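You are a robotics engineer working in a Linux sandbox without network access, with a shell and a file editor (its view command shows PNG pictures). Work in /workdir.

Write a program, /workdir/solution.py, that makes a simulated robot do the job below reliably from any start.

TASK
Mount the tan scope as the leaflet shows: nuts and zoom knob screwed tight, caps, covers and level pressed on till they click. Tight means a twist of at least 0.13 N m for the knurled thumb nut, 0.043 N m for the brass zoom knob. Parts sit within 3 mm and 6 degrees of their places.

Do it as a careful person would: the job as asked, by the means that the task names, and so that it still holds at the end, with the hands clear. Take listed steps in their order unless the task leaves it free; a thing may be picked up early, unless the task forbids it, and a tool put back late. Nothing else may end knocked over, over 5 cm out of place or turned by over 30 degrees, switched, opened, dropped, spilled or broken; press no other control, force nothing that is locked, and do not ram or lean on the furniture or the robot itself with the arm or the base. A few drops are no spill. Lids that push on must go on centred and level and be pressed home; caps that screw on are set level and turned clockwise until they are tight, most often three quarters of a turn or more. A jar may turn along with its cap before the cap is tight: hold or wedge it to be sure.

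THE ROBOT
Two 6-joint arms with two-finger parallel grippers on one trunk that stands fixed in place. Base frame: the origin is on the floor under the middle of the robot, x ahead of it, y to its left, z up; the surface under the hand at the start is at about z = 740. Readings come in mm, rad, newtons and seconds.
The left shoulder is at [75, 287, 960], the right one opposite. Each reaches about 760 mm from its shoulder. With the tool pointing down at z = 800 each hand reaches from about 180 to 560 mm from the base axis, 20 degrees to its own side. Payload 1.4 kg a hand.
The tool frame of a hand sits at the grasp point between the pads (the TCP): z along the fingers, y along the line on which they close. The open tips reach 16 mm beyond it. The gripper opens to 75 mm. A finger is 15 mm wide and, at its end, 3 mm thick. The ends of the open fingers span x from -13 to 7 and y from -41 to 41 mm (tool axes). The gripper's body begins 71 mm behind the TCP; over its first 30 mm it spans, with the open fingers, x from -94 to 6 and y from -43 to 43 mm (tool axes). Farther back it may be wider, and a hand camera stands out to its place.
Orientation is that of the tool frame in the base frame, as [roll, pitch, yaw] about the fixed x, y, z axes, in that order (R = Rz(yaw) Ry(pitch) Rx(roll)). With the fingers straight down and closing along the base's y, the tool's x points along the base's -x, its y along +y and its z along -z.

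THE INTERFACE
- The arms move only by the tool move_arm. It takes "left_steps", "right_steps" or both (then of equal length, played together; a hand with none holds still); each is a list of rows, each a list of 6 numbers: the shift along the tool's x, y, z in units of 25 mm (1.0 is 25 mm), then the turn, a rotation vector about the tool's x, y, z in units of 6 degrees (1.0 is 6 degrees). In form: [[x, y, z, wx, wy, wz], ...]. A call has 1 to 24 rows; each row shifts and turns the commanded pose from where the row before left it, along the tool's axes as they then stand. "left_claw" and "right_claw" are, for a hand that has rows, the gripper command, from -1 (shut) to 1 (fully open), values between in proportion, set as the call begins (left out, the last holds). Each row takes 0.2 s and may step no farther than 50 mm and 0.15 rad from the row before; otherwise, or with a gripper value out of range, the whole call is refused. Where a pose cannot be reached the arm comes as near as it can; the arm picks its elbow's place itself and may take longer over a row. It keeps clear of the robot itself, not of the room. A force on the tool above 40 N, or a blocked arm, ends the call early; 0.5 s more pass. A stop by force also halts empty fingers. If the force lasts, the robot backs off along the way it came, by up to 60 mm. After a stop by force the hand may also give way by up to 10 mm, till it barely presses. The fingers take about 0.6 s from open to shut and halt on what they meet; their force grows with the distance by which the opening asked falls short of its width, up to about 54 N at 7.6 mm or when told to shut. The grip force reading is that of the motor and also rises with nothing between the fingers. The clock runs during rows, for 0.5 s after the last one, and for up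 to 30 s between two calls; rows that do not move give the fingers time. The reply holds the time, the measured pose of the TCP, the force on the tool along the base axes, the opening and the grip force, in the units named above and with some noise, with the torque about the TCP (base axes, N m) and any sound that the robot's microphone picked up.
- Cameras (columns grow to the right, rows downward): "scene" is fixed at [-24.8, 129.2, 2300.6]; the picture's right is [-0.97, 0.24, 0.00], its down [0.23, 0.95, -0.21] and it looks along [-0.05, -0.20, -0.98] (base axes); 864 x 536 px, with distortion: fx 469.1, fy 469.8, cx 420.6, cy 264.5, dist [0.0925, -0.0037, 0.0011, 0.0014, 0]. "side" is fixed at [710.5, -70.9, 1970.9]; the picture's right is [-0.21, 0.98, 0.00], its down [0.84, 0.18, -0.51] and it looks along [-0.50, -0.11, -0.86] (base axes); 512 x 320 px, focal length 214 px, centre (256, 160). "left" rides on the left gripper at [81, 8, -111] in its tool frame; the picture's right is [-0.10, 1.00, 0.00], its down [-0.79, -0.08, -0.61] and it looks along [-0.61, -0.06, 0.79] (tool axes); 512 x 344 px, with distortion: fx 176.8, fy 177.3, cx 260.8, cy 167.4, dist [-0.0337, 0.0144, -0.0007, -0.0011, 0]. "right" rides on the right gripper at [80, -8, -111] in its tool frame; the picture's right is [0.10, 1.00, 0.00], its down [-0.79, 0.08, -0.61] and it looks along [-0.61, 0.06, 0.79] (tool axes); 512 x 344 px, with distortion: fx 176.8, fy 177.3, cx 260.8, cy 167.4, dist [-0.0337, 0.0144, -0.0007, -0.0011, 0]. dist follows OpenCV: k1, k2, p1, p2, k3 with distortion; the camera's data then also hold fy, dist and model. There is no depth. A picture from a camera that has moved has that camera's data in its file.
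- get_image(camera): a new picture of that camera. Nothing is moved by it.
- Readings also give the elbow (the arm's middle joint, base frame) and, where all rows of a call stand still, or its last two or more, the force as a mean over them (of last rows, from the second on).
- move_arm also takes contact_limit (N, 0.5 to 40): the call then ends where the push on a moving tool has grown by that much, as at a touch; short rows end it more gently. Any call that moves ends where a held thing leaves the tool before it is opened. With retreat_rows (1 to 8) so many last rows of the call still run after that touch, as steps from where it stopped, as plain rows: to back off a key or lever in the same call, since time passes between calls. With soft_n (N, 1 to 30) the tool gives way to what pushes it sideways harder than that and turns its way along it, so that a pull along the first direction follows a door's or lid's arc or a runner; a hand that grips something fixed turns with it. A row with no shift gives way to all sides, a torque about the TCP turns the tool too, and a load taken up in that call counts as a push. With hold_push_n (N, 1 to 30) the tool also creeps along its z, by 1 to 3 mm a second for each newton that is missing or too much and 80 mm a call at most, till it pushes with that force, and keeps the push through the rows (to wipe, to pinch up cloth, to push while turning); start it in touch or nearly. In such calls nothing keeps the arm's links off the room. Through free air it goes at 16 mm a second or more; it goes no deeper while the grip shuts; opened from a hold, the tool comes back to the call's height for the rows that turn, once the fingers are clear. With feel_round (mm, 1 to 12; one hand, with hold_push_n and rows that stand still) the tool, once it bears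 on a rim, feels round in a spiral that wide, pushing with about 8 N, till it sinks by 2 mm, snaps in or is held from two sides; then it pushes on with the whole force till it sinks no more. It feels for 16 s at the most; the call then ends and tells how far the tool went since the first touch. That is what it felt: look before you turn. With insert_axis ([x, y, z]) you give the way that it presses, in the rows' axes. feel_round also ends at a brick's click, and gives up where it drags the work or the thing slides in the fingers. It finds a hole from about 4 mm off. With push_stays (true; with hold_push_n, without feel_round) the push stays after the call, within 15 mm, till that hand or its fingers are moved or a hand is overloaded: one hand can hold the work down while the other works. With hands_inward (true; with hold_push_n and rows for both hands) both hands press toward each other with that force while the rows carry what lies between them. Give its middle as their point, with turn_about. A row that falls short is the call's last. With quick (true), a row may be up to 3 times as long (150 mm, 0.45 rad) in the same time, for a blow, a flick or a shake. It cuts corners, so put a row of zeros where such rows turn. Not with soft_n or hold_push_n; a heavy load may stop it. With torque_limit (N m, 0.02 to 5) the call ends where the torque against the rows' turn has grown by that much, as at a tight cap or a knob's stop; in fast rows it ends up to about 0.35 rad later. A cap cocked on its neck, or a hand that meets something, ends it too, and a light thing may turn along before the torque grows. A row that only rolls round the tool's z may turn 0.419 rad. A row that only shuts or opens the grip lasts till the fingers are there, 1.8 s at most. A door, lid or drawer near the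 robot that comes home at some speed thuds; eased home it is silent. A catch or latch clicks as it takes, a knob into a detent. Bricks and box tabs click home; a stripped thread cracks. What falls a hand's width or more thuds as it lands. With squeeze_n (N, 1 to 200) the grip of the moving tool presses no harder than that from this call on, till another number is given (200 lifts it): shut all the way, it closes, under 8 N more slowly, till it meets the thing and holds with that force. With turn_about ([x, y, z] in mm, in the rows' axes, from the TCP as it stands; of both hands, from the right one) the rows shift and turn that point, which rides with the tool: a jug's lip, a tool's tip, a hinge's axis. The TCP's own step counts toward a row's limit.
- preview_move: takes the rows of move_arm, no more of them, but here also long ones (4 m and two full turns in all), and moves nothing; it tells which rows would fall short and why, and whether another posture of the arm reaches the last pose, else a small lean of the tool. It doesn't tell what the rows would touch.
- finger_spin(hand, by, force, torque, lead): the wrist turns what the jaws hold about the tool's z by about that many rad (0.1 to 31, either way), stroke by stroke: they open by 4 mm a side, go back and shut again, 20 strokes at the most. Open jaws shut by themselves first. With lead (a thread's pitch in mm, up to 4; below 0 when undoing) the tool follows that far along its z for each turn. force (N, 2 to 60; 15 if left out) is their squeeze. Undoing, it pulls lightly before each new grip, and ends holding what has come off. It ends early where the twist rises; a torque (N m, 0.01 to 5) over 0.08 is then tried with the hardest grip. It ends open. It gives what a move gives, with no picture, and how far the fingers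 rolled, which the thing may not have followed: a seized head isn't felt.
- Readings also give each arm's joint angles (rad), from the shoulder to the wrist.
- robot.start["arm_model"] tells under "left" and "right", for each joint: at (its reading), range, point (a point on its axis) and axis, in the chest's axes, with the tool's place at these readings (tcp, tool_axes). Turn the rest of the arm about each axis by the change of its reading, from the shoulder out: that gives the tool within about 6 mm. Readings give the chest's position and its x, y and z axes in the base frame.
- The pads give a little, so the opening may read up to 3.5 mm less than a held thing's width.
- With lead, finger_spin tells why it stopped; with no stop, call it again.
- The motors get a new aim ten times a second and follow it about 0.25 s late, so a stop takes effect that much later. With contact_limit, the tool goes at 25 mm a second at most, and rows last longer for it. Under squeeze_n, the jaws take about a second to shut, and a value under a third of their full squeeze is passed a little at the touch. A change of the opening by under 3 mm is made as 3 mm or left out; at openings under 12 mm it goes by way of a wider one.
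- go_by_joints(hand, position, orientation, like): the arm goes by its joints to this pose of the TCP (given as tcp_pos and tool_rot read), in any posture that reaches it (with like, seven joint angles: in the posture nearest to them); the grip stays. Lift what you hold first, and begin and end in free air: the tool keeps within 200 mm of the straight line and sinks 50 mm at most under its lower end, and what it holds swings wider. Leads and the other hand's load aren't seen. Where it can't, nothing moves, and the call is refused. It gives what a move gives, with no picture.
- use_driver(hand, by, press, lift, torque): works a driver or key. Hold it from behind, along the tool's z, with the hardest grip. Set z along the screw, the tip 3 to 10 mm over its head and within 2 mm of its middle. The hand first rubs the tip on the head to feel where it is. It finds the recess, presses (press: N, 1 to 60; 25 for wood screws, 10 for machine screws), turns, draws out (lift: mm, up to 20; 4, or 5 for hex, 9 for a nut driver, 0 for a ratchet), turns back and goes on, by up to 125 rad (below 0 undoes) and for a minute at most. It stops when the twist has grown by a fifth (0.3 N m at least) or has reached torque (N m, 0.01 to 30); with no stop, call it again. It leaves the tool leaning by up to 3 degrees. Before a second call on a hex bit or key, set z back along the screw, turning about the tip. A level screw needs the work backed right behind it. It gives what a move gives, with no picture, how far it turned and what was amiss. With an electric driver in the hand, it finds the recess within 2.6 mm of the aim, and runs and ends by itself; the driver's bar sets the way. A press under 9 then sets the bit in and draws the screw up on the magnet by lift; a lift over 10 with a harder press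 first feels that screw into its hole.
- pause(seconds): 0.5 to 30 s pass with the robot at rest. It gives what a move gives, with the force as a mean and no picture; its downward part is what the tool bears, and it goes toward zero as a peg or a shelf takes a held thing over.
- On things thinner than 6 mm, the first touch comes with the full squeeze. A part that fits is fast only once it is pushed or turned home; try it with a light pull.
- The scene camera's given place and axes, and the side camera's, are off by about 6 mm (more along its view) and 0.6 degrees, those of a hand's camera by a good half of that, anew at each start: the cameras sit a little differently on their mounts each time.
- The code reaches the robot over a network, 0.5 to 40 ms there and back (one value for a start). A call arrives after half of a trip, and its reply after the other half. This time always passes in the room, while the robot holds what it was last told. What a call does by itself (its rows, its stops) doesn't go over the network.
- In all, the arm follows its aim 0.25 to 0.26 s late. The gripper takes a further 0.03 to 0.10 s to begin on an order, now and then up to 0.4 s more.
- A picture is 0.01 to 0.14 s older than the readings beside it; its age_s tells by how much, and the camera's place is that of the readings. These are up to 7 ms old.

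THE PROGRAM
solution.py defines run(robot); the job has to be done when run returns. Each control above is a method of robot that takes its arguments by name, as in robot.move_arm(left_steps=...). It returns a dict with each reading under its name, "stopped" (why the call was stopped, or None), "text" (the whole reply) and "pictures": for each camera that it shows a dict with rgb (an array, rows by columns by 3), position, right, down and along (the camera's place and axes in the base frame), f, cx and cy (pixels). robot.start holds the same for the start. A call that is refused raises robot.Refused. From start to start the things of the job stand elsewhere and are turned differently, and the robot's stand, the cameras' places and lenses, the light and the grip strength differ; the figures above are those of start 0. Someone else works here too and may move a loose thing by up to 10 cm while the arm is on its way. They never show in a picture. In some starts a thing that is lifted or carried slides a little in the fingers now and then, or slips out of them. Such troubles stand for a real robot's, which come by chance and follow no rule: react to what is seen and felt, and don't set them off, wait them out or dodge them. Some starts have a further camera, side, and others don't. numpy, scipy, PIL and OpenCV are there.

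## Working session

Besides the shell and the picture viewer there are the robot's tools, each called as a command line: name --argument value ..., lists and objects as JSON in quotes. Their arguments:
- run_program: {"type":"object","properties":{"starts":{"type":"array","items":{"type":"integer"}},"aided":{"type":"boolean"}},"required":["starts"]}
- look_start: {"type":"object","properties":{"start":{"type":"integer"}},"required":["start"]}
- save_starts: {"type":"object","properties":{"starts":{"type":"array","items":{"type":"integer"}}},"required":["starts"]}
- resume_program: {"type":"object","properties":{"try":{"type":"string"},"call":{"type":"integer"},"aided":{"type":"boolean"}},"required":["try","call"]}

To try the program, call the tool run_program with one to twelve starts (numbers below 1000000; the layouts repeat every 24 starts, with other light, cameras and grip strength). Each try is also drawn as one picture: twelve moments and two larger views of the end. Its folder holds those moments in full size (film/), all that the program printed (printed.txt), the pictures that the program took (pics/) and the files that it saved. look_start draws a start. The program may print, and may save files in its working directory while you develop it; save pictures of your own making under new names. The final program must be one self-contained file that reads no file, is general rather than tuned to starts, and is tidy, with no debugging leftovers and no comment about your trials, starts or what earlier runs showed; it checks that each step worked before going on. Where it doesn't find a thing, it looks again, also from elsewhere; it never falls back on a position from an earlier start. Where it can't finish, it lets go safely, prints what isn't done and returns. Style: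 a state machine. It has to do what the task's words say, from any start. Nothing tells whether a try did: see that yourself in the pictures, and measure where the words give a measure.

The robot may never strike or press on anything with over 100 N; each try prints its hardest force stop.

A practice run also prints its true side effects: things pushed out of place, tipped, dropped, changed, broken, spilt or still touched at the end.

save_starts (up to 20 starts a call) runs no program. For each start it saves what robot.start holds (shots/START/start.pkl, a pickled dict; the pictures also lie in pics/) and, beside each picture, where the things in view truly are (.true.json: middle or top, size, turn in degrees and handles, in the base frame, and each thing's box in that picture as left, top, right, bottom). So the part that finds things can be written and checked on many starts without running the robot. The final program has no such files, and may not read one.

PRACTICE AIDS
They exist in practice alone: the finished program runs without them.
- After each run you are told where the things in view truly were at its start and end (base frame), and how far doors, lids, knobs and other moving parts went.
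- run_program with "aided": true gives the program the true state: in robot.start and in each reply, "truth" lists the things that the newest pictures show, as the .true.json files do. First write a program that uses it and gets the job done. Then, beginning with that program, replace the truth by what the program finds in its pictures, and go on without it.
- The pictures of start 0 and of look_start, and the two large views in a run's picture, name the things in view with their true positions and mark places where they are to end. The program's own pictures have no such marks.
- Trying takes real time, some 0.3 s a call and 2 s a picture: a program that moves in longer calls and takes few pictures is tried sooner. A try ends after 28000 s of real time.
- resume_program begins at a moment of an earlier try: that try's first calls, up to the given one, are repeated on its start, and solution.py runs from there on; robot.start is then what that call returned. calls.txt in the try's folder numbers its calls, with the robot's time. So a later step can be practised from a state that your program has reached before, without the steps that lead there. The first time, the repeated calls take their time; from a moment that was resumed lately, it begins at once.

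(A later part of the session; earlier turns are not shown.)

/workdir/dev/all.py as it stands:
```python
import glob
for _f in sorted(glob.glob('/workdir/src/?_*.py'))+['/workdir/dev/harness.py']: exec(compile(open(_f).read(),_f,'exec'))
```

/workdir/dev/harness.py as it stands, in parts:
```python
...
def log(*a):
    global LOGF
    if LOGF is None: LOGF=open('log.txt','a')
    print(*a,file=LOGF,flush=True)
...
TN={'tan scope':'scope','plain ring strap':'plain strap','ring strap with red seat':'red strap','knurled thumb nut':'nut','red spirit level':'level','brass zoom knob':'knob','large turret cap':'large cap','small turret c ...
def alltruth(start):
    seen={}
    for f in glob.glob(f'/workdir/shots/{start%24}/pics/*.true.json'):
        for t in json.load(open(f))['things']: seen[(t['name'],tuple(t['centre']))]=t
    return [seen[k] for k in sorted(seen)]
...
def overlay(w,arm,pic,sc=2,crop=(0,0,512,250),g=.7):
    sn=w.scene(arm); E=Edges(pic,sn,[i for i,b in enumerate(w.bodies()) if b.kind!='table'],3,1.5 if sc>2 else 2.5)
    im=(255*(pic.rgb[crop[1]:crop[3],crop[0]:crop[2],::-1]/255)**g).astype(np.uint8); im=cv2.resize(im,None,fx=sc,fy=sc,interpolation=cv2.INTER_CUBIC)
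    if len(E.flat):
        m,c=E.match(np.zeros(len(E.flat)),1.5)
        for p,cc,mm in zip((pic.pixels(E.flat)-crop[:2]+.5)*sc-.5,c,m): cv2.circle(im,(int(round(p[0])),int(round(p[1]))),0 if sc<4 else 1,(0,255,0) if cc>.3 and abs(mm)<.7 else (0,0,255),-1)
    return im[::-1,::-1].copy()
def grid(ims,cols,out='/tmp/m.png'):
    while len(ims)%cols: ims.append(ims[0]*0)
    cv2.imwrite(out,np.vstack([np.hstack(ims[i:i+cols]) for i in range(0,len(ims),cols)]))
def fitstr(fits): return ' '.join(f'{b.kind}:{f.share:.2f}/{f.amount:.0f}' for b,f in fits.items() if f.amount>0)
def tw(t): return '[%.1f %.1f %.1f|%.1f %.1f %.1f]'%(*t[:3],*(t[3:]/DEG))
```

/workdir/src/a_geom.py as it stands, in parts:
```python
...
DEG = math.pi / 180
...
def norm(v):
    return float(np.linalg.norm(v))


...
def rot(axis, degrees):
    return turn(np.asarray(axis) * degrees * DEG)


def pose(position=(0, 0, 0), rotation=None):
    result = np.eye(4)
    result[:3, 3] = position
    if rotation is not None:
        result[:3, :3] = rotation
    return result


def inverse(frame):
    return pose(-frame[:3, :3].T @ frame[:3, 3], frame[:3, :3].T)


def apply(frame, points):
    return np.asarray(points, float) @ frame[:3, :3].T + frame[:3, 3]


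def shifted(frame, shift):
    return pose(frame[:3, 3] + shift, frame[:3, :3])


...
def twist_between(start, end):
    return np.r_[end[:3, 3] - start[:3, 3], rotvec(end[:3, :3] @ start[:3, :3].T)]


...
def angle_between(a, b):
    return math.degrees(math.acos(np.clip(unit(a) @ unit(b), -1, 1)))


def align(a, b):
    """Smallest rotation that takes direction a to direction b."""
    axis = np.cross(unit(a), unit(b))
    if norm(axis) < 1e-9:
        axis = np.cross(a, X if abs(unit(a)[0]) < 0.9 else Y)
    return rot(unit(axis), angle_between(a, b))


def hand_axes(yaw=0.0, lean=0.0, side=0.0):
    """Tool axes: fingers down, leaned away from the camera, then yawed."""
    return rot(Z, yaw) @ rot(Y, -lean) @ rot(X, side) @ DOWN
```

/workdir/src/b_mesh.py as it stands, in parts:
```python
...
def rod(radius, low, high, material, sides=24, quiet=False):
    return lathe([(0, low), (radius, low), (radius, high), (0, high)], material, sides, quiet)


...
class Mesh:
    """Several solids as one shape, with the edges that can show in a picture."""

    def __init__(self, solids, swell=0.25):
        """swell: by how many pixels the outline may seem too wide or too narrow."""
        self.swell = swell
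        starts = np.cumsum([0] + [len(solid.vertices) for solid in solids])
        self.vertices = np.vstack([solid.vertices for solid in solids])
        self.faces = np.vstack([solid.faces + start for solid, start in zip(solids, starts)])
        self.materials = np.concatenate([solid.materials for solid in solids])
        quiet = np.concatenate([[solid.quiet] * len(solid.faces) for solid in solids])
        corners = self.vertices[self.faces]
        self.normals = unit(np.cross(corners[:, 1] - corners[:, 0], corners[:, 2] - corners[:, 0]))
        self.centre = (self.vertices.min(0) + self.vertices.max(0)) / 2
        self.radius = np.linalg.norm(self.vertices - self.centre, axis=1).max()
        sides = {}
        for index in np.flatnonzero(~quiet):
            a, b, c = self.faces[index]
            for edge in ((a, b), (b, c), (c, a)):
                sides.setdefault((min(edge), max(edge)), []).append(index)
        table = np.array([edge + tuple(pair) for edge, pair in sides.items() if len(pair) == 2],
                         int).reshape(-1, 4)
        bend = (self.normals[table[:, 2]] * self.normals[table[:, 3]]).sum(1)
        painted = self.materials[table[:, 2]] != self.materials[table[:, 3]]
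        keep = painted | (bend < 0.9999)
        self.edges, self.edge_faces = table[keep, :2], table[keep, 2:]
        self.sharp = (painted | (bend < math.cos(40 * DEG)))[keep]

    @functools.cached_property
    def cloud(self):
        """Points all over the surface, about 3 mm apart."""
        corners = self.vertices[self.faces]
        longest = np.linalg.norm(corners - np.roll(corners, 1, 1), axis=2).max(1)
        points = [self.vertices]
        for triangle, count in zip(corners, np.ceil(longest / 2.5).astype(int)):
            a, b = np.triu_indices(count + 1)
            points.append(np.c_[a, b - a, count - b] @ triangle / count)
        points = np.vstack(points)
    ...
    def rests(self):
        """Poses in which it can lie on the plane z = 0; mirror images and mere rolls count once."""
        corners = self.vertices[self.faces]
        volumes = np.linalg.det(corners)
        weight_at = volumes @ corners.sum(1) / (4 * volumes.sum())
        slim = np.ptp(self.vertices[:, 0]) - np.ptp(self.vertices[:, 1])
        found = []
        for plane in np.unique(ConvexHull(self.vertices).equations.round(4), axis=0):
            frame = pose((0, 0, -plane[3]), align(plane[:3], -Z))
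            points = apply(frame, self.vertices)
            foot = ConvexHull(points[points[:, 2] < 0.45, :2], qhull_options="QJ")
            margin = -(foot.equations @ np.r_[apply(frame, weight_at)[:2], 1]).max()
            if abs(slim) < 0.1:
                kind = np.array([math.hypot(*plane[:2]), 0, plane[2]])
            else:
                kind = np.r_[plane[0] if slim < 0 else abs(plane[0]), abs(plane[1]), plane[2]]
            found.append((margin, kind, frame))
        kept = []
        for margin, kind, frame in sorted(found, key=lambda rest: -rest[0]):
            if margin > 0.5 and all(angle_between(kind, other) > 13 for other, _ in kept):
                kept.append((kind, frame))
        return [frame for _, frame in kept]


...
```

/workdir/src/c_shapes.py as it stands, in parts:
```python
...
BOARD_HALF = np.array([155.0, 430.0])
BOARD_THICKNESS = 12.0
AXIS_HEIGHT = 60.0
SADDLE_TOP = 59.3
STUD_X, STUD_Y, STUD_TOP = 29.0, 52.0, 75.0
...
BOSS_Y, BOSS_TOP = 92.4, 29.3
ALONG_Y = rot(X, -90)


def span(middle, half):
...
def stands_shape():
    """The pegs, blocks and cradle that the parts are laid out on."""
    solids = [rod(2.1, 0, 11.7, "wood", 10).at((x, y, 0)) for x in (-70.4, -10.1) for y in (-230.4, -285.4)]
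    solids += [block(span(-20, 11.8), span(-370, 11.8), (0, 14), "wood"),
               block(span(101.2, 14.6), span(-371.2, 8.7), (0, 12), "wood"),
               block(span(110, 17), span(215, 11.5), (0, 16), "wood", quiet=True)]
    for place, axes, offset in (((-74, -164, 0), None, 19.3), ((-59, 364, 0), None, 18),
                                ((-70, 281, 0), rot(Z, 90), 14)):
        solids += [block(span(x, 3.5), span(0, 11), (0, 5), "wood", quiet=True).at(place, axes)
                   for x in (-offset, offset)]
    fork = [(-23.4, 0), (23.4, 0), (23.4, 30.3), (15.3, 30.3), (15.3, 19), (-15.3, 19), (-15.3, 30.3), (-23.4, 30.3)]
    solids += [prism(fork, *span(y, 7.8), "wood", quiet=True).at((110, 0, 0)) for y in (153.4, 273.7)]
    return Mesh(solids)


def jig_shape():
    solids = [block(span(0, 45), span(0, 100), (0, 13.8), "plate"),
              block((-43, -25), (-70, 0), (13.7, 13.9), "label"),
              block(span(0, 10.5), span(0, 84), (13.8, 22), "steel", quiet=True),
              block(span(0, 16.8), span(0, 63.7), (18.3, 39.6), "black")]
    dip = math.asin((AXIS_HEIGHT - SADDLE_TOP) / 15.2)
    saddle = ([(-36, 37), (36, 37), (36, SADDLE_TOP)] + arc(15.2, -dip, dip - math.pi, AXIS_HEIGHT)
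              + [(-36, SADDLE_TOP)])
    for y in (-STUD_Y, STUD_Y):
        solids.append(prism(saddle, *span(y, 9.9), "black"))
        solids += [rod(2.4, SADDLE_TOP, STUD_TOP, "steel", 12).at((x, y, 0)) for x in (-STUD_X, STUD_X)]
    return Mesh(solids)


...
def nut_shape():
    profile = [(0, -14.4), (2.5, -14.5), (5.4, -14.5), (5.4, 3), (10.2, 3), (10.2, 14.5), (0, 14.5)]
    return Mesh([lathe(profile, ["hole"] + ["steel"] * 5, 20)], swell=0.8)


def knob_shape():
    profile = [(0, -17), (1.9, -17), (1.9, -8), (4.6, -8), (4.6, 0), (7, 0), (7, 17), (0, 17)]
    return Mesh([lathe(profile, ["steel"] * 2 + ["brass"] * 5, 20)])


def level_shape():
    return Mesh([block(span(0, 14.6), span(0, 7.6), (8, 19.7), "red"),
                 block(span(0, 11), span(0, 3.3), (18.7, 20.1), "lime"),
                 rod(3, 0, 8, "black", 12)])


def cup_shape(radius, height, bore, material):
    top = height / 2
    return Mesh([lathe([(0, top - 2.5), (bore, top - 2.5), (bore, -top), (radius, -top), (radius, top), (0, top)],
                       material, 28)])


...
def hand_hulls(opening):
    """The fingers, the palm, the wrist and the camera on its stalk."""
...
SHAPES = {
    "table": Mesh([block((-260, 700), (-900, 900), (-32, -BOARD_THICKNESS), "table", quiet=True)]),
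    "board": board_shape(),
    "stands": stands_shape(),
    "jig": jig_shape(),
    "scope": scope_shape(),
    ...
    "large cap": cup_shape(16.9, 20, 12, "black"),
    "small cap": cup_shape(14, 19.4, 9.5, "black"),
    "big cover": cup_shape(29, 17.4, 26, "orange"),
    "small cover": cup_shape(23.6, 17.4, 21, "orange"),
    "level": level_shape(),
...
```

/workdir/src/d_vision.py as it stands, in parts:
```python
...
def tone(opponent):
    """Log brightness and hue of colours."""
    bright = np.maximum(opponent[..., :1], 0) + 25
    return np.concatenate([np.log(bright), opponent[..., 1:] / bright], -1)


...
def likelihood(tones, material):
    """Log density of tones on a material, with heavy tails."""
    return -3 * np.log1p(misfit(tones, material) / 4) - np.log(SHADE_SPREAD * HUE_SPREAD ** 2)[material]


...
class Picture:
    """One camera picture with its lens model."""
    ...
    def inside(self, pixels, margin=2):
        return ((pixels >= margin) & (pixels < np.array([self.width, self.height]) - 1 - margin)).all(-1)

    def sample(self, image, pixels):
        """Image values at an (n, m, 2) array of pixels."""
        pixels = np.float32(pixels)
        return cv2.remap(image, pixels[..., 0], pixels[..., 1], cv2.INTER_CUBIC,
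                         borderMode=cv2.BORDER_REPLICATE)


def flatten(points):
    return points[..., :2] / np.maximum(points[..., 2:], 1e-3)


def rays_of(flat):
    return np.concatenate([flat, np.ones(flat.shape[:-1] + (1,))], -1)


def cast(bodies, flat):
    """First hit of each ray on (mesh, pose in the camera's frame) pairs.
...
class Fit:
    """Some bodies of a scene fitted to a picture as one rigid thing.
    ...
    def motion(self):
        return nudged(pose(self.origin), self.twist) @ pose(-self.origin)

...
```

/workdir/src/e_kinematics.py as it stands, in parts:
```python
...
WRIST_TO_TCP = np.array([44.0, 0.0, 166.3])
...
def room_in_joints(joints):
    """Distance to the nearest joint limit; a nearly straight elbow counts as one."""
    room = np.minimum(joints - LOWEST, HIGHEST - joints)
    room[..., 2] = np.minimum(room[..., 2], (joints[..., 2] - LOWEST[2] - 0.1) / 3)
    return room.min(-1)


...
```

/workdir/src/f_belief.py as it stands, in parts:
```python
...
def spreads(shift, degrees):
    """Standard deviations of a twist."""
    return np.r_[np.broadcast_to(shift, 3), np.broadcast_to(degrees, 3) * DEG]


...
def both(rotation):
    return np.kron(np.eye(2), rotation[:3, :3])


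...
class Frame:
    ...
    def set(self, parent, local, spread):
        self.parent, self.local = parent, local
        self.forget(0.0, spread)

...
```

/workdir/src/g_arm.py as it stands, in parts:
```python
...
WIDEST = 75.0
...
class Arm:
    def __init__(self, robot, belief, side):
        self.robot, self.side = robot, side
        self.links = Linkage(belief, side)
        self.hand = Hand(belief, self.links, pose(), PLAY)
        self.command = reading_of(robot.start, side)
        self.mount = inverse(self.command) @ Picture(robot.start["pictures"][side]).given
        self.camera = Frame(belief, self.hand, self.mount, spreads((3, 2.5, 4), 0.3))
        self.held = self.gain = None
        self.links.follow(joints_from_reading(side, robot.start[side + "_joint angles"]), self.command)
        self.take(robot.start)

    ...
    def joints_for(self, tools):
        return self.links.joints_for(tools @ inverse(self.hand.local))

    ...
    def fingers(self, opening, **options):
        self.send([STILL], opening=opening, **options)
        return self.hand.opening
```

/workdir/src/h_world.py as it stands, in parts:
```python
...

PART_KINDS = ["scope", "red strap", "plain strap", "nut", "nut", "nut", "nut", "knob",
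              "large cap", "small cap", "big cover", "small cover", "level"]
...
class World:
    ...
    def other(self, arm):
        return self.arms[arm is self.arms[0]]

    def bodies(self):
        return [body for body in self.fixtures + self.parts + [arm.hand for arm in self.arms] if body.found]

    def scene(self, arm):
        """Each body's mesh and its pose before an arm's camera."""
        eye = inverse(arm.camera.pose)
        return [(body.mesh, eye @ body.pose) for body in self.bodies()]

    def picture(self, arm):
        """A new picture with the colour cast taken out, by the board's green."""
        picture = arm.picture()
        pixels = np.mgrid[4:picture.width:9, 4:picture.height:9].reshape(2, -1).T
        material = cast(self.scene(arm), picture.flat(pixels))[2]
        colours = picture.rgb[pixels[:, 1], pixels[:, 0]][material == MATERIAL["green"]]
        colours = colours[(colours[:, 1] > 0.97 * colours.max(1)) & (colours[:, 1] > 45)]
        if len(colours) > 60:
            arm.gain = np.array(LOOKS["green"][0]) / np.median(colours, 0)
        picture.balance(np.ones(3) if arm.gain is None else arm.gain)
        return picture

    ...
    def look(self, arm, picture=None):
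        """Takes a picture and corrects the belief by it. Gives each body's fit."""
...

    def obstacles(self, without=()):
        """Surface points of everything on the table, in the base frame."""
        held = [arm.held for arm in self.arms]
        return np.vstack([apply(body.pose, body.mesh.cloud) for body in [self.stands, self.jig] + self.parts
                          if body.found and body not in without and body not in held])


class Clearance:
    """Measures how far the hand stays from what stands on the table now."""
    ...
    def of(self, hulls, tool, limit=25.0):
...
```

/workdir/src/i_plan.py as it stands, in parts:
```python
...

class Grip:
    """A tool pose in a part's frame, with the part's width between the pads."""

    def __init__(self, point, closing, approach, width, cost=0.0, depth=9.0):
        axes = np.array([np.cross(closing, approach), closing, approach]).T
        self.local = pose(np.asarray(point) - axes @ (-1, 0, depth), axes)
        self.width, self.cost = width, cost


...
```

```bash
cd /workdir; python3 - <<'E'
s=open('src/h_world.py').read()
s=s.replace('''    def picture(self, arm):
        """A new picture with the colour cast taken out, by the board's green."""
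        picture = arm.picture()
        pixels''','''    def locate_board(self, pictures):
        """Lays one picture of each hand flat on the table and slides the board's outline over their green."""
        cell, top = 6.0, TABLE_TOP + BOARD_THICKNESS
        places = np.moveaxis(np.mgrid[40:820:cell, -800:800:cell, top:top + 1], 0, -1)[:, :, 0]
        green = np.zeros(places.shape[:2], np.float32)
        for arm, picture in zip(self.arms, pictures):
            flat = flatten(apply(inverse(arm.camera.pose), places))
            pixels = picture.pixels(flat)
            tones = tone(picture.sample(picture.opponent, pixels))
            seen = picture.inside(pixels) & (np.abs(flat) < 1.8).all(-1) & (tones[..., 0] > math.log(80))
            green += np.clip((0.04 - tones[..., 1]) / 0.06, -1, 1) * seen
        half = np.rint(BOARD_HALF / cell).astype(int) + 8
        offsets = np.moveaxis(np.mgrid[-half[0]:half[0] + 1, -half[1]:half[1] + 1], 0, -1) * cell
        best = 0.0
        for yaw in range(-9, 10, 3):
            beyond = (np.abs(offsets @ rot(Z, yaw)[:2, :2]) - BOARD_HALF).max(-1)
            scores = cv2.matchTemplate(green, np.float32((beyond < 0) - 0.7 * (np.abs(beyond - 20) < 20)), cv2.TM_CCORR)
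            if scores.max() > best:
                best = scores.max()
                middle = places[tuple(np.unravel_index(scores.argmax(), scores.shape) + half)]
                self.board.set(None, pose(middle, rot(Z, yaw)), spreads((22, 22, 2), (0.1, 0.1, 2.5)))
        return best * cell ** 2 > BOARD_HALF.prod()

    def picture(self, arm, picture=None):
        """A new picture with the colour cast taken out, by the board's green."""
        picture = picture or arm.picture()
        pixels''')
s=s.replace('''PART_KINDS =''','''TABLE_TOP = 740.0
PART_KINDS =''')
open('src/h_world.py','w').write(s)
s=open('src/i_plan.py').read()
s=s.replace('''class Grip:''','''def vantage(world, arm, target, distance):
    """A tool pose from which the hand's camera sees a point from above, past the fingers."""
    aim = pose(-arm.mount[:3, 3] - distance * (rot(Y, -17) @ Z))
    yaws, leans = np.mgrid[-60:61:15, -15:41:5].reshape(2, -1)
    tools = np.array([pose(target, hand_axes(yaw, lean)) @ aim for yaw, lean in zip(yaws, leans)])
    costs = reach_cost(arm, tools) + np.abs(yaws) / 40 + np.abs(leans + 5) / 15
    clearance = Clearance(world)
    for index in np.argsort(costs)[:12]:
        if np.isfinite(costs[index]) and clearance.of(hand_hulls(round(WIDEST)), tools[index]) > 20:
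            return tools[index]
    return None


def reach_cost(arm, tools):
    """Grows towards the joints' limits; infinite out of reach and on the other arm's side."""
    room = room_in_joints(arm.joints_for(tools))
    wrists = tools[:, :3, 3] - tools[:, :3, :3] @ WRIST_TO_TCP
    own_side = np.minimum(tools[:, 1, 3] * arm.sign, wrists[:, 1] * arm.sign) > -230
    return np.where((room > 0.03) & own_side, 0.12 / np.maximum(room, 0.03), np.inf)


class Grip:''')
open('src/i_plan.py','w').write(s)
s=open('src/g_arm.py').read()
s=s.replace('''        self.robot, self.side = robot, side
''','''        self.robot, self.side = robot, side
        self.sign = 1 if side == "left" else -1
''')
open('src/g_arm.py','w').write(s)
E
cat > dev/t10.py <<'E'
exec(open('/workdir/dev/all.py').read())
class Fake:
    def __init__(s,start): s.start=pickle.load(open(f'/workdir/shots/{start}/start.pkl','rb'))
ims=[]
for st in map(int,sys.argv[1:]):
    r=Fake(st); w=World(r); t=time.time(); pics=[Picture(r.start['pictures'][a.side]) for a in w.arms]
    ok=w.locate_board(pics); B=np.array([t['centre'] for t in alltruth(st) if t['name']=='green work board'][0]); B[2]=752
    s='%d %s %s '%(st,ok,tw(twist_between(pose(B),w.board.pose)))
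    for a,p in zip(w.arms,pics):
        f=w.look(a,w.picture(a,p)); s+='| '+fitstr(f)+' g%s'%a.gain
        ims.append(overlay(w,a,p,1,(0,0,512,260)))
    print(s,tw(twist_between(pose(B),w.board.pose)),'%.1fs'%(time.time()-t))
grid(ims[:18],3)
E
export OMP_NUM_THREADS=1; python3 dev/t10.py $(seq 0 27)
```

```text
0 True [0.0 12.0 0.0|0.0 0.0 0.0] | jig:0.58/166 board:0.76/156 stands:0.68/27 hand:0.84/76 g[0.98 1.04 1.09]| jig:0.72/190 board:0.77/172 stands:0.66/27 hand:0.89/74 g[0.95 0.99 1.  ] [1.9 -5.3 -0.3|0.0 -0.0 -1.6] 0.3s
1 True [-24.0 6.0 0.0|0.0 0.0 0.0] | jig:0.71/207 board:0.80/131 stands:0.55/32 hand:0.75/83 g[0.91 0.91 0.89]| jig:0.73/161 board:0.73/132 stands:0.68/22 hand:0.76/84 g[0.78 0.83 0.83] [7.8 1.8 0.4|0.0 0.0 -1.1] 0.3s
2 True [0.0 -20.0 0.0|0.0 0.0 0.0] | jig:0.76/190 board:0.82/138 stands:0.57/32 hand:0.81/75 g[1.18 1.18 1.16]| jig:0.73/168 board:0.70/131 stands:0.56/29 hand:0.73/86 g[0.98 0.98 0.93] [-0.7 1.2 -1.0|-0.0 -0.0 -0.2] 0.3s
3 True [-6.0 -18.0 0.0|0.0 0.0 0.0] | jig:0.76/224 board:0.71/248 stands:0.64/38 hand:0.84/81 g[0.88 0.9  0.86]| jig:0.74/186 board:0.76/131 stands:0.66/23 hand:0.50/86 g[0.79 0.79 0.74] [-1.0 1.6 -0.9|-0.0 -0.0 -0.1] 0.3s
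4 True [-24.0 10.0 0.0|0.0 0.0 0.0] | jig:0.72/254 board:0.78/206 stands:0.59/19 hand:0.81/92 g[0.89 0.94 0.92]| jig:0.68/201 board:0.74/127 stands:0.70/29 hand:0.59/87 g[0.85 0.9  0.86] [12.3 6.1 0.8|-0.0 0.0 0.5] 0.3s
5 True [-12.0 -2.0 0.0|0.0 0.0 0.0] | jig:0.71/207 board:0.78/163 stands:0.66/31 hand:0.78/74 g[0.89 0.93 0.98]| jig:0.77/200 board:0.74/184 stands:0.66/28 hand:0.86/72 g[0.98 1.   1.02] [9.2 0.1 0.2|-0.0 0.0 -0.1] 0.3s
6 True [-6.0 8.0 0.0|0.0 0.0 0.0] | jig:0.74/170 board:0.76/159 stands:0.43/18 hand:0.80/73 g[0.75 0.76 0.73]| jig:0.78/234 board:0.76/293 stands:0.74/37 hand:0.90/80 g[0.91 0.9  0.84] [3.2 -8.7 0.2|0.0 0.0 -1.8] 0.3s
7 True [-16.0 12.0 0.0|0.0 0.0 0.0] | jig:0.71/238 board:0.75/177 stands:0.56/34 hand:0.70/76 g[1.17 1.18 1.19]| jig:0.79/240 board:0.70/292 stands:0.73/35 hand:0.79/81 g[1.18 1.19 1.17] [7.4 -0.9 -0.0|0.0 0.0 -0.5] 0.3s
8 True [-22.0 6.0 0.0|0.0 0.0 0.0] | jig:0.77/231 board:0.68/287 stands:0.65/30 hand:0.82/90 g[0.91 0.95 0.96]| jig:0.70/206 board:0.71/162 stands:0.53/30 hand:0.52/82 g[0.79 0.78 0.75] [6.3 5.2 -0.1|0.0 0.0 -0.4] 0.3s
9 True [-22.0 -2.0 0.0|0.0 0.0 0.0] | jig:0.78/260 board:0.69/256 stands:0.55/29 hand:0.75/88 g[1.14 1.15 1.11]| jig:0.74/190 board:0.74/177 stands:0.69/34 hand:0.64/86 g[1.06 1.04 1.01] [6.2 1.4 0.0|0.0 0.0 -1.1] 0.3s
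10 True [-4.0 -34.0 0.0|0.0 0.0 3.0] | jig:0.72/177 board:0.72/228 stands:0.65/32 hand:0.79/83 g[1.1  1.16 1.23]| jig:0.77/226 board:0.75/315 stands:0.77/38 hand:0.76/85 g[1.   1.05 1.1 ] [4.2 4.5 0.1|-0.0 0.0 1.9] 0.3s
11 True [-12.0 12.0 0.0|0.0 0.0 0.0] | jig:0.72/197 board:0.73/152 stands:0.48/24 hand:0.70/78 g[0.93 0.93 0.9 ]| jig:0.74/211 board:0.77/212 stands:0.72/39 hand:0.85/77 g[1.06 1.08 1.06] [3.2 -2.1 0.3|0.0 0.0 -1.1] 0.3s
12 True [0.0 -16.0 0.0|0.0 0.0 0.0] | jig:0.67/154 board:0.81/122 stands:0.58/29 hand:0.76/85 g[0.84 0.93 0.98]| jig:0.76/194 board:0.75/128 stands:0.68/31 hand:0.62/84 g[0.93 0.93 0.93] [-5.0 -1.9 -1.2|-0.0 -0.0 -0.1] 0.3s
13 True [-6.0 -24.0 0.0|0.0 0.0 0.0] | jig:0.73/215 board:0.74/145 stands:0.75/37 hand:0.81/73 g[1.01 1.09 1.14]| jig:0.69/214 board:0.79/150 stands:0.75/27 hand:0.48/91 g[0.98 1.04 1.11] [-0.8 0.8 -0.8|-0.0 -0.0 -0.6] 0.3s
14 True [2.0 -10.0 0.0|0.0 0.0 3.0] | jig:0.72/221 board:0.71/154 stands:0.71/38 hand:0.81/76 g[1.09 1.14 1.17]| jig:0.77/280 board:0.59/240 stands:0.71/41 hand:0.85/87 g[1.14 1.21 1.25] [-4.8 -2.6 -1.1|-0.0 -0.0 0.6] 0.3s
15 True [-18.0 -22.0 0.0|0.0 0.0 0.0] | jig:0.68/178 board:0.78/141 stands:0.69/30 hand:0.86/77 g[0.87 0.88 0.87]| jig:0.71/192 board:0.69/180 stands:0.66/31 hand:0.84/75 g[0.92 0.95 0.94] [7.2 7.5 0.1|-0.0 0.0 1.2] 0.3s
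16 True [-6.0 12.0 0.0|0.0 0.0 0.0] | jig:0.76/193 board:0.81/135 stands:0.67/31 hand:0.75/84 g[0.95 0.97 0.94]| jig:0.67/186 board:0.73/136 stands:0.58/24 hand:0.82/95 g[1.   1.03 1.02] [8.7 2.3 0.2|0.0 0.0 0.1] 0.3s
17 True [-20.0 28.0 0.0|0.0 0.0 0.0] | jig:0.65/155 board:0.72/159 stands:0.45/27 hand:0.85/79 g[1.1  1.13 1.11]| jig:0.71/198 board:0.74/113 stands:0.70/26 hand:0.54/82 g[0.9  0.91 0.86] [5.6 -0.6 0.7|0.0 0.0 0.7] 0.3s
18 True [-24.0 18.0 0.0|0.0 0.0 0.0] | jig:0.63/209 board:0.77/156 stands:0.51/36 hand:0.88/77 g[0.97 1.02 1.02]| jig:0.73/248 board:0.73/276 stands:0.71/33 hand:0.81/78 g[1.01 1.05 1.03] [10.6 -4.7 0.0|0.0 0.0 -3.1] 0.3s
19 True [12.0 -10.0 0.0|0.0 0.0 0.0] | jig:0.75/170 board:0.78/232 stands:0.41/31 hand:0.77/78 g[1.04 1.07 1.05]| jig:0.71/164 board:0.73/151 stands:0.59/27 hand:0.71/81 g[1.13 1.15 1.11] [-1.5 3.2 -1.2|-0.0 -0.0 0.0] 0.3s
20 True [-18.0 -8.0 0.0|0.0 0.0 0.0] | jig:0.79/249 board:0.77/235 stands:0.58/25 hand:0.76/84 g[0.94 0.97 0.93]| jig:0.70/186 board:0.77/121 stands:0.74/28 hand:0.63/91 g[0.75 0.78 0.73] [-2.7 -4.4 -0.4|0.0 0.0 -1.4] 0.3s
21 True [-8.0 -16.0 0.0|0.0 0.0 0.0] | jig:0.64/170 board:0.73/130 stands:0.34/30 hand:0.73/73 g[1.03 0.99 0.93]| jig:0.62/169 board:0.74/124 stands:0.67/20 hand:0.73/82 g[0.91 0.94 0.88] [6.2 1.8 -0.3|-0.0 0.0 -0.9] 0.3s
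22 True [0.0 0.0 0.0|0.0 0.0 0.0] | jig:0.71/169 board:0.80/144 stands:0.62/34 hand:0.81/79 g[0.82 0.85 0.82]| jig:0.67/185 board:0.71/135 stands:0.64/25 hand:0.47/87 g[0.89 0.92 0.89] [-2.5 -1.3 -0.9|0.0 -0.0 0.1] 0.3s
23 True [-18.0 12.0 0.0|0.0 0.0 0.0] | jig:0.64/163 board:0.75/158 stands:0.54/30 hand:0.82/67 g[0.97 1.01 1.03]| jig:0.70/235 board:0.70/225 stands:0.68/36 hand:0.78/81 g[0.98 1.05 1.07] [11.8 4.9 0.9|0.0 0.0 -0.3] 0.4s
24 True [-6.0 0.0 0.0|0.0 0.0 0.0] | jig:0.62/166 board:0.77/164 stands:0.60/27 hand:0.83/70 g[0.97 1.01 1.05]| jig:0.63/152 board:0.72/106 stands:0.69/26 hand:0.77/80 g[0.74 0.78 0.8 ] [5.5 -1.5 -0.3|0.0 0.0 -0.9] 0.3s
25 True [-18.0 0.0 0.0|0.0 0.0 0.0] | jig:0.70/171 board:0.81/126 stands:0.67/31 hand:0.76/80 g[0.74 0.79 0.78]| jig:0.66/192 board:0.72/135 stands:0.68/26 hand:0.76/90 g[0.82 0.84 0.82] [7.9 0.3 0.4|0.0 0.0 -1.2] 0.3s
26 True [0.0 -14.0 0.0|0.0 0.0 0.0] | jig:0.74/198 board:0.76/220 stands:0.46/21 hand:0.72/86 g[1.11 1.11 1.07]| jig:0.73/166 board:0.75/129 stands:0.71/30 hand:0.73/87 g[0.95 0.99 0.98] [-3.5 2.4 -1.1|-0.0 -0.0 0.1] 0.3s
27 True [-6.0 0.0 0.0|0.0 0.0 0.0] | jig:0.78/228 board:0.70/221 stands:0.63/18 hand:0.75/92 g[1.14 1.15 1.09]| jig:0.67/223 board:0.74/137 stands:0.57/24 hand:0.52/84 g[1.08 1.05 0.97] [-3.6 3.8 -0.9|0.0 -0.0 0.3] 0.3s
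```

```bash
cd /workdir; git init -q . 2>/dev/null; printf 'runs\nshots\npics\nstart0\n' > .gitignore; mv src/i_plan.py src/j_plan.py
cat > src/i_search.py <<'E'
# ---------------------------------------------------------------------------
# Finding parts: whatever the known scene doesn't explain is matched against their shapes
# ---------------------------------------------------------------------------

# How the board's stands hold some of the parts. These are only the first guesses to be tested.
ON_STANDS = {
    "scope": pose((110, 215, 34.4)),
    "knob": pose((-20, -370, 24)),
    "small cap": pose((-70, 281, 14), rot(Y, -90)),
    "big cover": pose((-74, -164, 29), rot(X, 90)),
    "small cover": pose((-59, 364, 23.6), rot(X, -90)),
}
LYING = spreads((2, 2, 0.6), (1.5, 1.5, 8))
PROPPED = spreads((2, 2, 3), (9, 9, 8))


class Sighting:
    """A part of some kind at a pose on the board, and how well that explains a picture."""

    def __init__(self, kind, local, score, area, share):
        self.kind, self.local, self.score, self.area, self.share = kind, local, score, area, share
        self.quality = score / max(area, 1)
        self.merit = score * (0.5 + share)
        self.convincing = area > 45 and self.quality + share > 0.72 and min(self.quality, share) > 0.2

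    @property
    def middle(self):
        return apply(self.local, SHAPES[self.kind].centre)


class Search:
    """One picture, set against the scene without some of its parts."""

    def __init__(self, world, arm, picture, without=()):
        self.world, self.picture = world, picture
        self.eye = inverse(arm.camera.pose) @ world.board.pose
        self.tones = tone(picture.opponent)
        self.flat = picture.flat(np.moveaxis(np.mgrid[:picture.height, :picture.width][::-1], 0, -1))
        self.bodies = [body for body in world.bodies() if body not in without]
        self.scene = [(body.mesh, inverse(arm.camera.pose) @ body.pose) for body in self.bodies]
        coarse = self.flat[::2, ::2]
        self.depth, owner, material = (
            np.kron(value.reshape(coarse.shape[:2]), np.ones((2, 2), int))[:picture.height, :picture.width]
            for value in cast(self.scene, coarse.reshape(-1, 2))[:3])
        self.background = np.full(material.shape, 4.0)
        for index in np.unique(material):
            near = grown(material == index, 2)
            self.background[near] = np.maximum(self.background[near], likelihood(self.tones[near], index))
        self.on_table = np.isin(owner, [self.bodies.index(body) for body in world.fixtures])
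        self.places = apply(inverse(self.eye), rays_of(self.flat) * np.minimum(self.depth, 1e4)[..., None])
        self.odds = functools.cache(self.odds_of)

    def odds_of(self, material):
        """For each pixel, from -1 to 1: whether it looks more like this material than like the scene."""
        return np.float32(np.clip((likelihood(self.tones, material) - self.background) / 3, -1, 1))

    def any_odds(self, mesh):
        return np.max([self.odds(material) for material in np.unique(mesh.materials)], 0)

    def window(self, mesh, local):
        """The rows and columns that the mesh covers, with a margin."""
        pixels = self.picture.pixels(flatten(apply(self.eye @ local, mesh.vertices)))
        low = np.clip(pixels.min(0) - 5, 0, 1e4).astype(int)
        high = np.clip(pixels.max(0) + 6, 0, 1e4).astype(int)
        stride = 1 + int(mesh.radius * self.picture.focal[0] / norm(apply(self.eye @ local, mesh.centre)) / 36)
        return slice(low[1], high[1], stride), slice(low[0], high[0], stride)

    def stamp(self, mesh, local, window):
        """The mesh's depth and material at each pixel of a window."""
        flat = self.flat[window]
        depth, _, material, _ = cast([(mesh, self.eye @ local)], flat.reshape(-1, 2))
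        return depth.reshape(flat.shape[:2]), material.reshape(flat.shape[:2])

    def judge(self, kind, local, spread):
        """Fits the part's outline near a pose, then counts the pixels for and against it."""
        mesh = SHAPES[kind]
        doubt = both(self.eye) @ np.diag(spread ** 2) @ both(self.eye).T
        fit = Fit(self.picture, self.scene + [(mesh, self.eye @ local)], [len(self.scene)], doubt)
        local = inverse(self.eye) @ fit.motion() @ self.eye @ local
        window = self.window(mesh, local)
        if not self.flat[window].size or (self.eye @ local)[2, 3] < 40:
            return Sighting(kind, local, 0, 0, 0)
        depth, material = self.stamp(mesh, local, window)
        seen = depth < self.depth[window] + 2
        score = sum(self.odds(index)[window][seen & (material == index)].sum() for index in np.unique(material))
        ring = grown(seen, 3) & ~grown(seen, 1)
        score -= 0.7 * np.maximum(self.any_odds(mesh)[window][ring], 0).sum()
        cell = window[0].step ** 2
        return Sighting(kind, local, score * cell, seen.sum() * cell, fit.share)

    def blobs(self, mesh, region):
        """Masks of unexplained patches that have the mesh's colours and about its size."""
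        odd = (cv2.blur(self.any_odds(mesh), (3, 3)) > 0.25) & self.on_table & region(self.places)
        count, labels = cv2.connectedComponents(cv2.morphologyEx(np.uint8(odd), cv2.MORPH_OPEN, np.ones((3, 3))))
        areas = np.bincount(labels[labels > 0], (self.depth[labels > 0] / self.picture.focal[0]) ** 2, count)
        sizes = np.sort(np.ptp(mesh.vertices, axis=0))
        fitting = (areas > 0.2 * sizes[0] * sizes[1]) & (areas < 7 * sizes[1] * sizes[2])
        return [labels == label for label in np.flatnonzero(fitting)]

    def guesses(self, mesh, blob, rests):
        """The best few ways to lay the mesh over a blob."""
        rows, columns = np.nonzero(blob)
        camera = inverse(self.eye)[:3, 3]
        ray = rays_of(self.flat[blob].mean(0)) @ self.eye[:3, :3]
        floor = self.world.floor_at(np.median(self.places[blob], 0))
        results = []
        for rest in rests:
            middle = apply(rest, mesh.centre)
            place = camera + ray * (floor + middle[2] - camera[2]) / ray[2]
            count = 1 if mesh.round and abs(rest[2, 2]) > 0.99 else int(np.clip(mesh.radius, 20, 72))
            for yaw in np.arange(count) * 360 / count:
                local = pose(place, rot(Z, yaw)) @ pose(-middle) @ rest
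                window = self.window(mesh, local)
                material = self.stamp(mesh, local, window)[1]
                if not material.any():
                    continue
                stride = window[0].step
                slack = stride * int(2 + max(np.ptp(rows), np.ptp(columns)) / 3 / stride)
                area = tuple(slice(part.start, part.start + stride * size + 2 * slack, stride)
                             for part, size in zip(window, material.shape))
                scores = sum(cv2.matchTemplate(np.pad(self.odds(index), (slack, slack + stride))[area],
                                               np.float32(material == index), cv2.TM_CCORR)
                             for index in np.unique(material[material > 0]))
                shift = np.array(np.unravel_index(scores.argmax(), scores.shape)[::-1]) * stride - slack
                moved = rays_of(self.picture.flat(np.array([columns.mean(), rows.mean()]) + shift)) @ self.eye[:3, :3]
                moved = camera + moved * (place[2] - camera[2]) / moved[2]
                results.append((scores.max() * stride ** 2, shifted(local, moved - place)))
        best = []
        for score, local in sorted(results, key=lambda result: -result[0]):
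            if len(best) < 4 and score > 0 and all(mesh.turn_between(local, other) > 40 for other in best):
                best.append(local)
        return best

    def sightings(self, kind, region):
        """The convincing sightings of one kind of part within a region of the board's frame."""
        mesh, found = SHAPES[kind], []
        if kind in ON_STANDS and region(ON_STANDS[kind][:3, 3]):
            found.append(self.judge(kind, ON_STANDS[kind], spreads((2, 2, 0.5), (1, 1, 2))))
            if found[0].convincing:
                found[0].merit *= 1.5
                return found
        for blob in self.blobs(mesh, region):
            found += [self.judge(kind, local, LYING) for local in self.guesses(mesh, blob, mesh.rests)]
        return [sighting for sighting in found if sighting.convincing]


def grown(mask, pixels):
    return cv2.dilate(np.uint8(mask), np.ones((2 * pixels + 1,) * 2)) > 0
E
python3 - <<'E'
s=open('/workdir/src/b_mesh.py').read()
s=s.replace('''    def __init__(self, solids, swell=0.25):
        """swell: by how many pixels the outline may seem too wide or too narrow."""
        self.swell = swell
''','''    def __init__(self, solids, folds=1, swell=0.25):
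        """folds: in how many equal ways it can be turned about z; swell: by how many
        pixels its outline may seem too wide or too narrow."""
        self.spins = np.array([pose(rotation=rot(Z, 360 * k / folds)) for k in range(folds)])
        self.round, self.swell = folds > 2, swell
''')
s=s.replace('''    @functools.cached_property
    def cloud(self):''','''    def nearest_spin(self, frame, model):
        """Of the frames in which the mesh looks the same, the one turned least from the model."""
        if self.round:
            return pose(frame[:3, 3], align(model[:3, 2], frame[:3, 2]) @ model[:3, :3])
        return max(frame @ self.spins, key=lambda spun: (spun[:3, :3] * model[:3, :3]).sum())

    def turn_between(self, frame, model):
        return norm(twist_between(self.nearest_spin(frame, model), model)[3:]) / DEG

    @functools.cached_property
    def cloud(self):''')
s=s.replace('''        slim = np.ptp(self.vertices[:, 0]) - np.ptp(self.vertices[:, 1])
''','')
s=s.replace('''            if abs(slim) < 0.1:
                kind = np.array([math.hypot(*plane[:2]), 0, plane[2]])
            else:
                kind = np.r_[plane[0] if slim < 0 else abs(plane[0]), abs(plane[1]), plane[2]]
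            found.append((margin, kind, frame))
        kept = []
        for margin, kind, frame in sorted(found, key=lambda rest: -rest[0]):
            if margin > 0.5 and all(angle_between(kind, other) > 13 for other, _ in kept):
                kept.append((kind, frame))
        return [frame for _, frame in kept]''','''            found.append((margin, frame))
        kept = []
        for margin, frame in sorted(found, key=lambda rest: -rest[0]):
            ups = (frame @ self.spins)[:, 2, :3]
            if margin > 0.3 and all((ups @ other[2, :3]).max() < math.cos(12 * DEG) for other in kept):
                kept.append(frame)
        return kept''')
s=s.replace("mirror images and mere rolls count once","those that look alike count once")
open('/workdir/src/b_mesh.py','w').write(s)
s=open('/workdir/src/c_shapes.py').read()
s=s.replace('''    return Mesh(solids)


def nut_shape''','''    return Mesh(solids, 2)


def nut_shape''')
s=s.replace('''["steel"] * 5, 20)], swell=0.8)''','''["steel"] * 5, 20)], ROUND, swell=0.8)''')
s=s.replace('''["brass"] * 5, 20)])''','''["brass"] * 5, 20)], ROUND)''')
s=s.replace('''rod(3, 0, 8, "black", 12)])''','''rod(3, 0, 8, "black", 12)], 2)''')
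s=s.replace('''material, 28)])''','''material, 28)], ROUND)''')
s=s.replace('''ALONG_Y = rot(X, -90)
''','''ALONG_Y = rot(X, -90)
ROUND = 36
''')
open('/workdir/src/c_shapes.py','w').write(s)
s=open('/workdir/src/h_world.py').read()
s=s.replace('''    def obstacles(self''','''    def floor_at(self, point):
        """The height of what a thing would lie on at this point of the board's frame."""
        if (np.abs(apply(inverse(self.jig.local), point)[:2]) < (45, 100)).all():
            return PLATE_TOP
        return 0.0 if (np.abs(point[:2]) < BOARD_HALF).all() else -BOARD_THICKNESS

    def obstacles(self''')
open('/workdir/src/h_world.py','w').write(s)
s=open('/workdir/src/c_shapes.py').read()
s=s.replace("AXIS_HEIGHT = 60.0\n","PLATE_TOP = 13.8\nAXIS_HEIGHT = 60.0\n").replace("(0, 13.8), \"plate\"","(0, PLATE_TOP), \"plate\"").replace("(13.8, 22)","(PLATE_TOP, 22)")
open('/workdir/src/c_shapes.py','w').write(s)
E
cat > dev/t11.py <<'E'
exec(open('/workdir/dev/all.py').read())
for k,m in SHAPES.items():
    if k in PART_KINDS: print(k,[(r[2,:3].round(2).tolist(),round(apply(r,m.centre)[2],1)) for r in m.rests])
for st in range(24):
    T=alltruth(st); B=np.array([t['centre'] for t in T if t['name']=='green work board'][0]); B[2]=752
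    for t in T:
        k=TN.get(t['name'])
        if k and k not in ON_STANDS and (abs(t['tilt']-(90 if k=='nut' else 0))>2): print(st,k,np.array(t['centre'])-B,t['yaw'],t['tilt'])
E
export OMP_NUM_THREADS=1; python3 dev/t11.py
```

```text
scope [([0.0, 1.0, 0.0], np.float64(162.0)), ([0.0, -1.0, 0.0], np.float64(162.0)), ([0.78, 0.02, -0.63], np.float64(25.1)), ([1.0, 0.03, 0.01], np.float64(28.3)), ([0.01, 0.05, -1.0], np.float64(29.6)), ([0.39, -0.02, 0.92], np.float64(26.1)), ([-0.39, -0.02, 0.92], np.float64(27.9)), ([-0.93, -0.02, -0.37], np.float64(24.6)), ([-0.93, -0.02, 0.37], np.float64(27.1)), ([-0.11, -0.02, 0.99], np.float64(27.4)), ([0.11, -0.02, 0.99], np.float64(26.9)), ([-0.99, -0.02, 0.11], np.float64(26.3)), ([-0.99, -0.02, -0.11], np.float64(25.5)), ([0.96, 0.04, 0.27], np.float64(30.2)), ([-0.71, 0.0, 0.71], np.float64(29.6))]
red strap [([0.0, 1.0, 0.0], np.float64(9.8)), ([0.0, 0.0, 1.0], np.float64(13.5)), ([-0.0, 0.0, -1.0], np.float64(13.5)), ([0.63, 0.0, -0.78], np.float64(17.3))]
plain strap [([0.0, 0.0, 1.0], np.float64(10.0)), ([0.0, 1.0, 0.0], np.float64(9.8)), ([0.1, 0.0, -0.99], np.float64(10.0)), ([-0.38, 0.0, -0.92], np.float64(10.9))]
nut [([-0.0, 0.0, -1.0], np.float64(14.5)), ([0.0, 0.0, 1.0], np.float64(14.5)), ([-0.89, 0.45, -0.0], np.float64(10.1)), ([0.15, 0.95, 0.26], np.float64(8.9))]
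knob [([-0.0, 0.0, -1.0], np.float64(17.0)), ([0.0, 0.0, 1.0], np.float64(17.0)), ([-0.71, 0.71, 0.0], np.float64(6.9))]
large cap [([0.0, 0.0, 1.0], np.float64(10.0)), ([-0.0, 0.0, -1.0], np.float64(10.0)), ([-0.71, 0.71, 0.0], np.float64(16.8))]
small cap [([0.0, 0.0, 1.0], np.float64(9.7)), ([-0.0, 0.0, -1.0], np.float64(9.7)), ([-0.71, 0.71, 0.0], np.float64(13.9))]
big cover [([0.0, 0.0, 1.0], np.float64(8.7)), ([-0.0, 0.0, -1.0], np.float64(8.7)), ([-0.71, 0.71, 0.0], np.float64(28.8))]
small cover [([0.0, 0.0, 1.0], np.float64(8.7)), ([-0.0, 0.0, -1.0], np.float64(8.7)), ([-0.71, 0.71, 0.0], np.float64(23.5))]
level [([-0.0, 0.0, -1.0], np.float64(10.0)), ([-1.0, 0.0, 0.0], np.float64(14.6)), ([0.0, 1.0, 0.0], np.float64(7.6)), ([-0.57, 0.0, 0.82], np.float64(10.0)), ([0.0, 0.0, 1.0], np.float64(10.0))]
0 plain strap [157. -93.   6.] -99.0 13
3 plain strap [160. -61.   6.] -26.0 13
4 nut [-164.    8.    3.] -166.0 109
4 level [ 175. -329.   -4.] 28.0 90
9 plain strap [ 179. -442.   -2.] 1.0 90
11 nut [-163. -208.    3.] 164.0 110
15 large cap [-179.   15.    5.] 87.0 90
15 level [173. -97.  -4.] 116.0 90
18 red strap [181. -70.  -2.] -177.0 90
20 large cap [-73. 454.   5.] 167.0 90
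22 large cap [168. 165.   5.] 96.0 27
22 red strap [ 149. -307.   10.] -111.0 13
```

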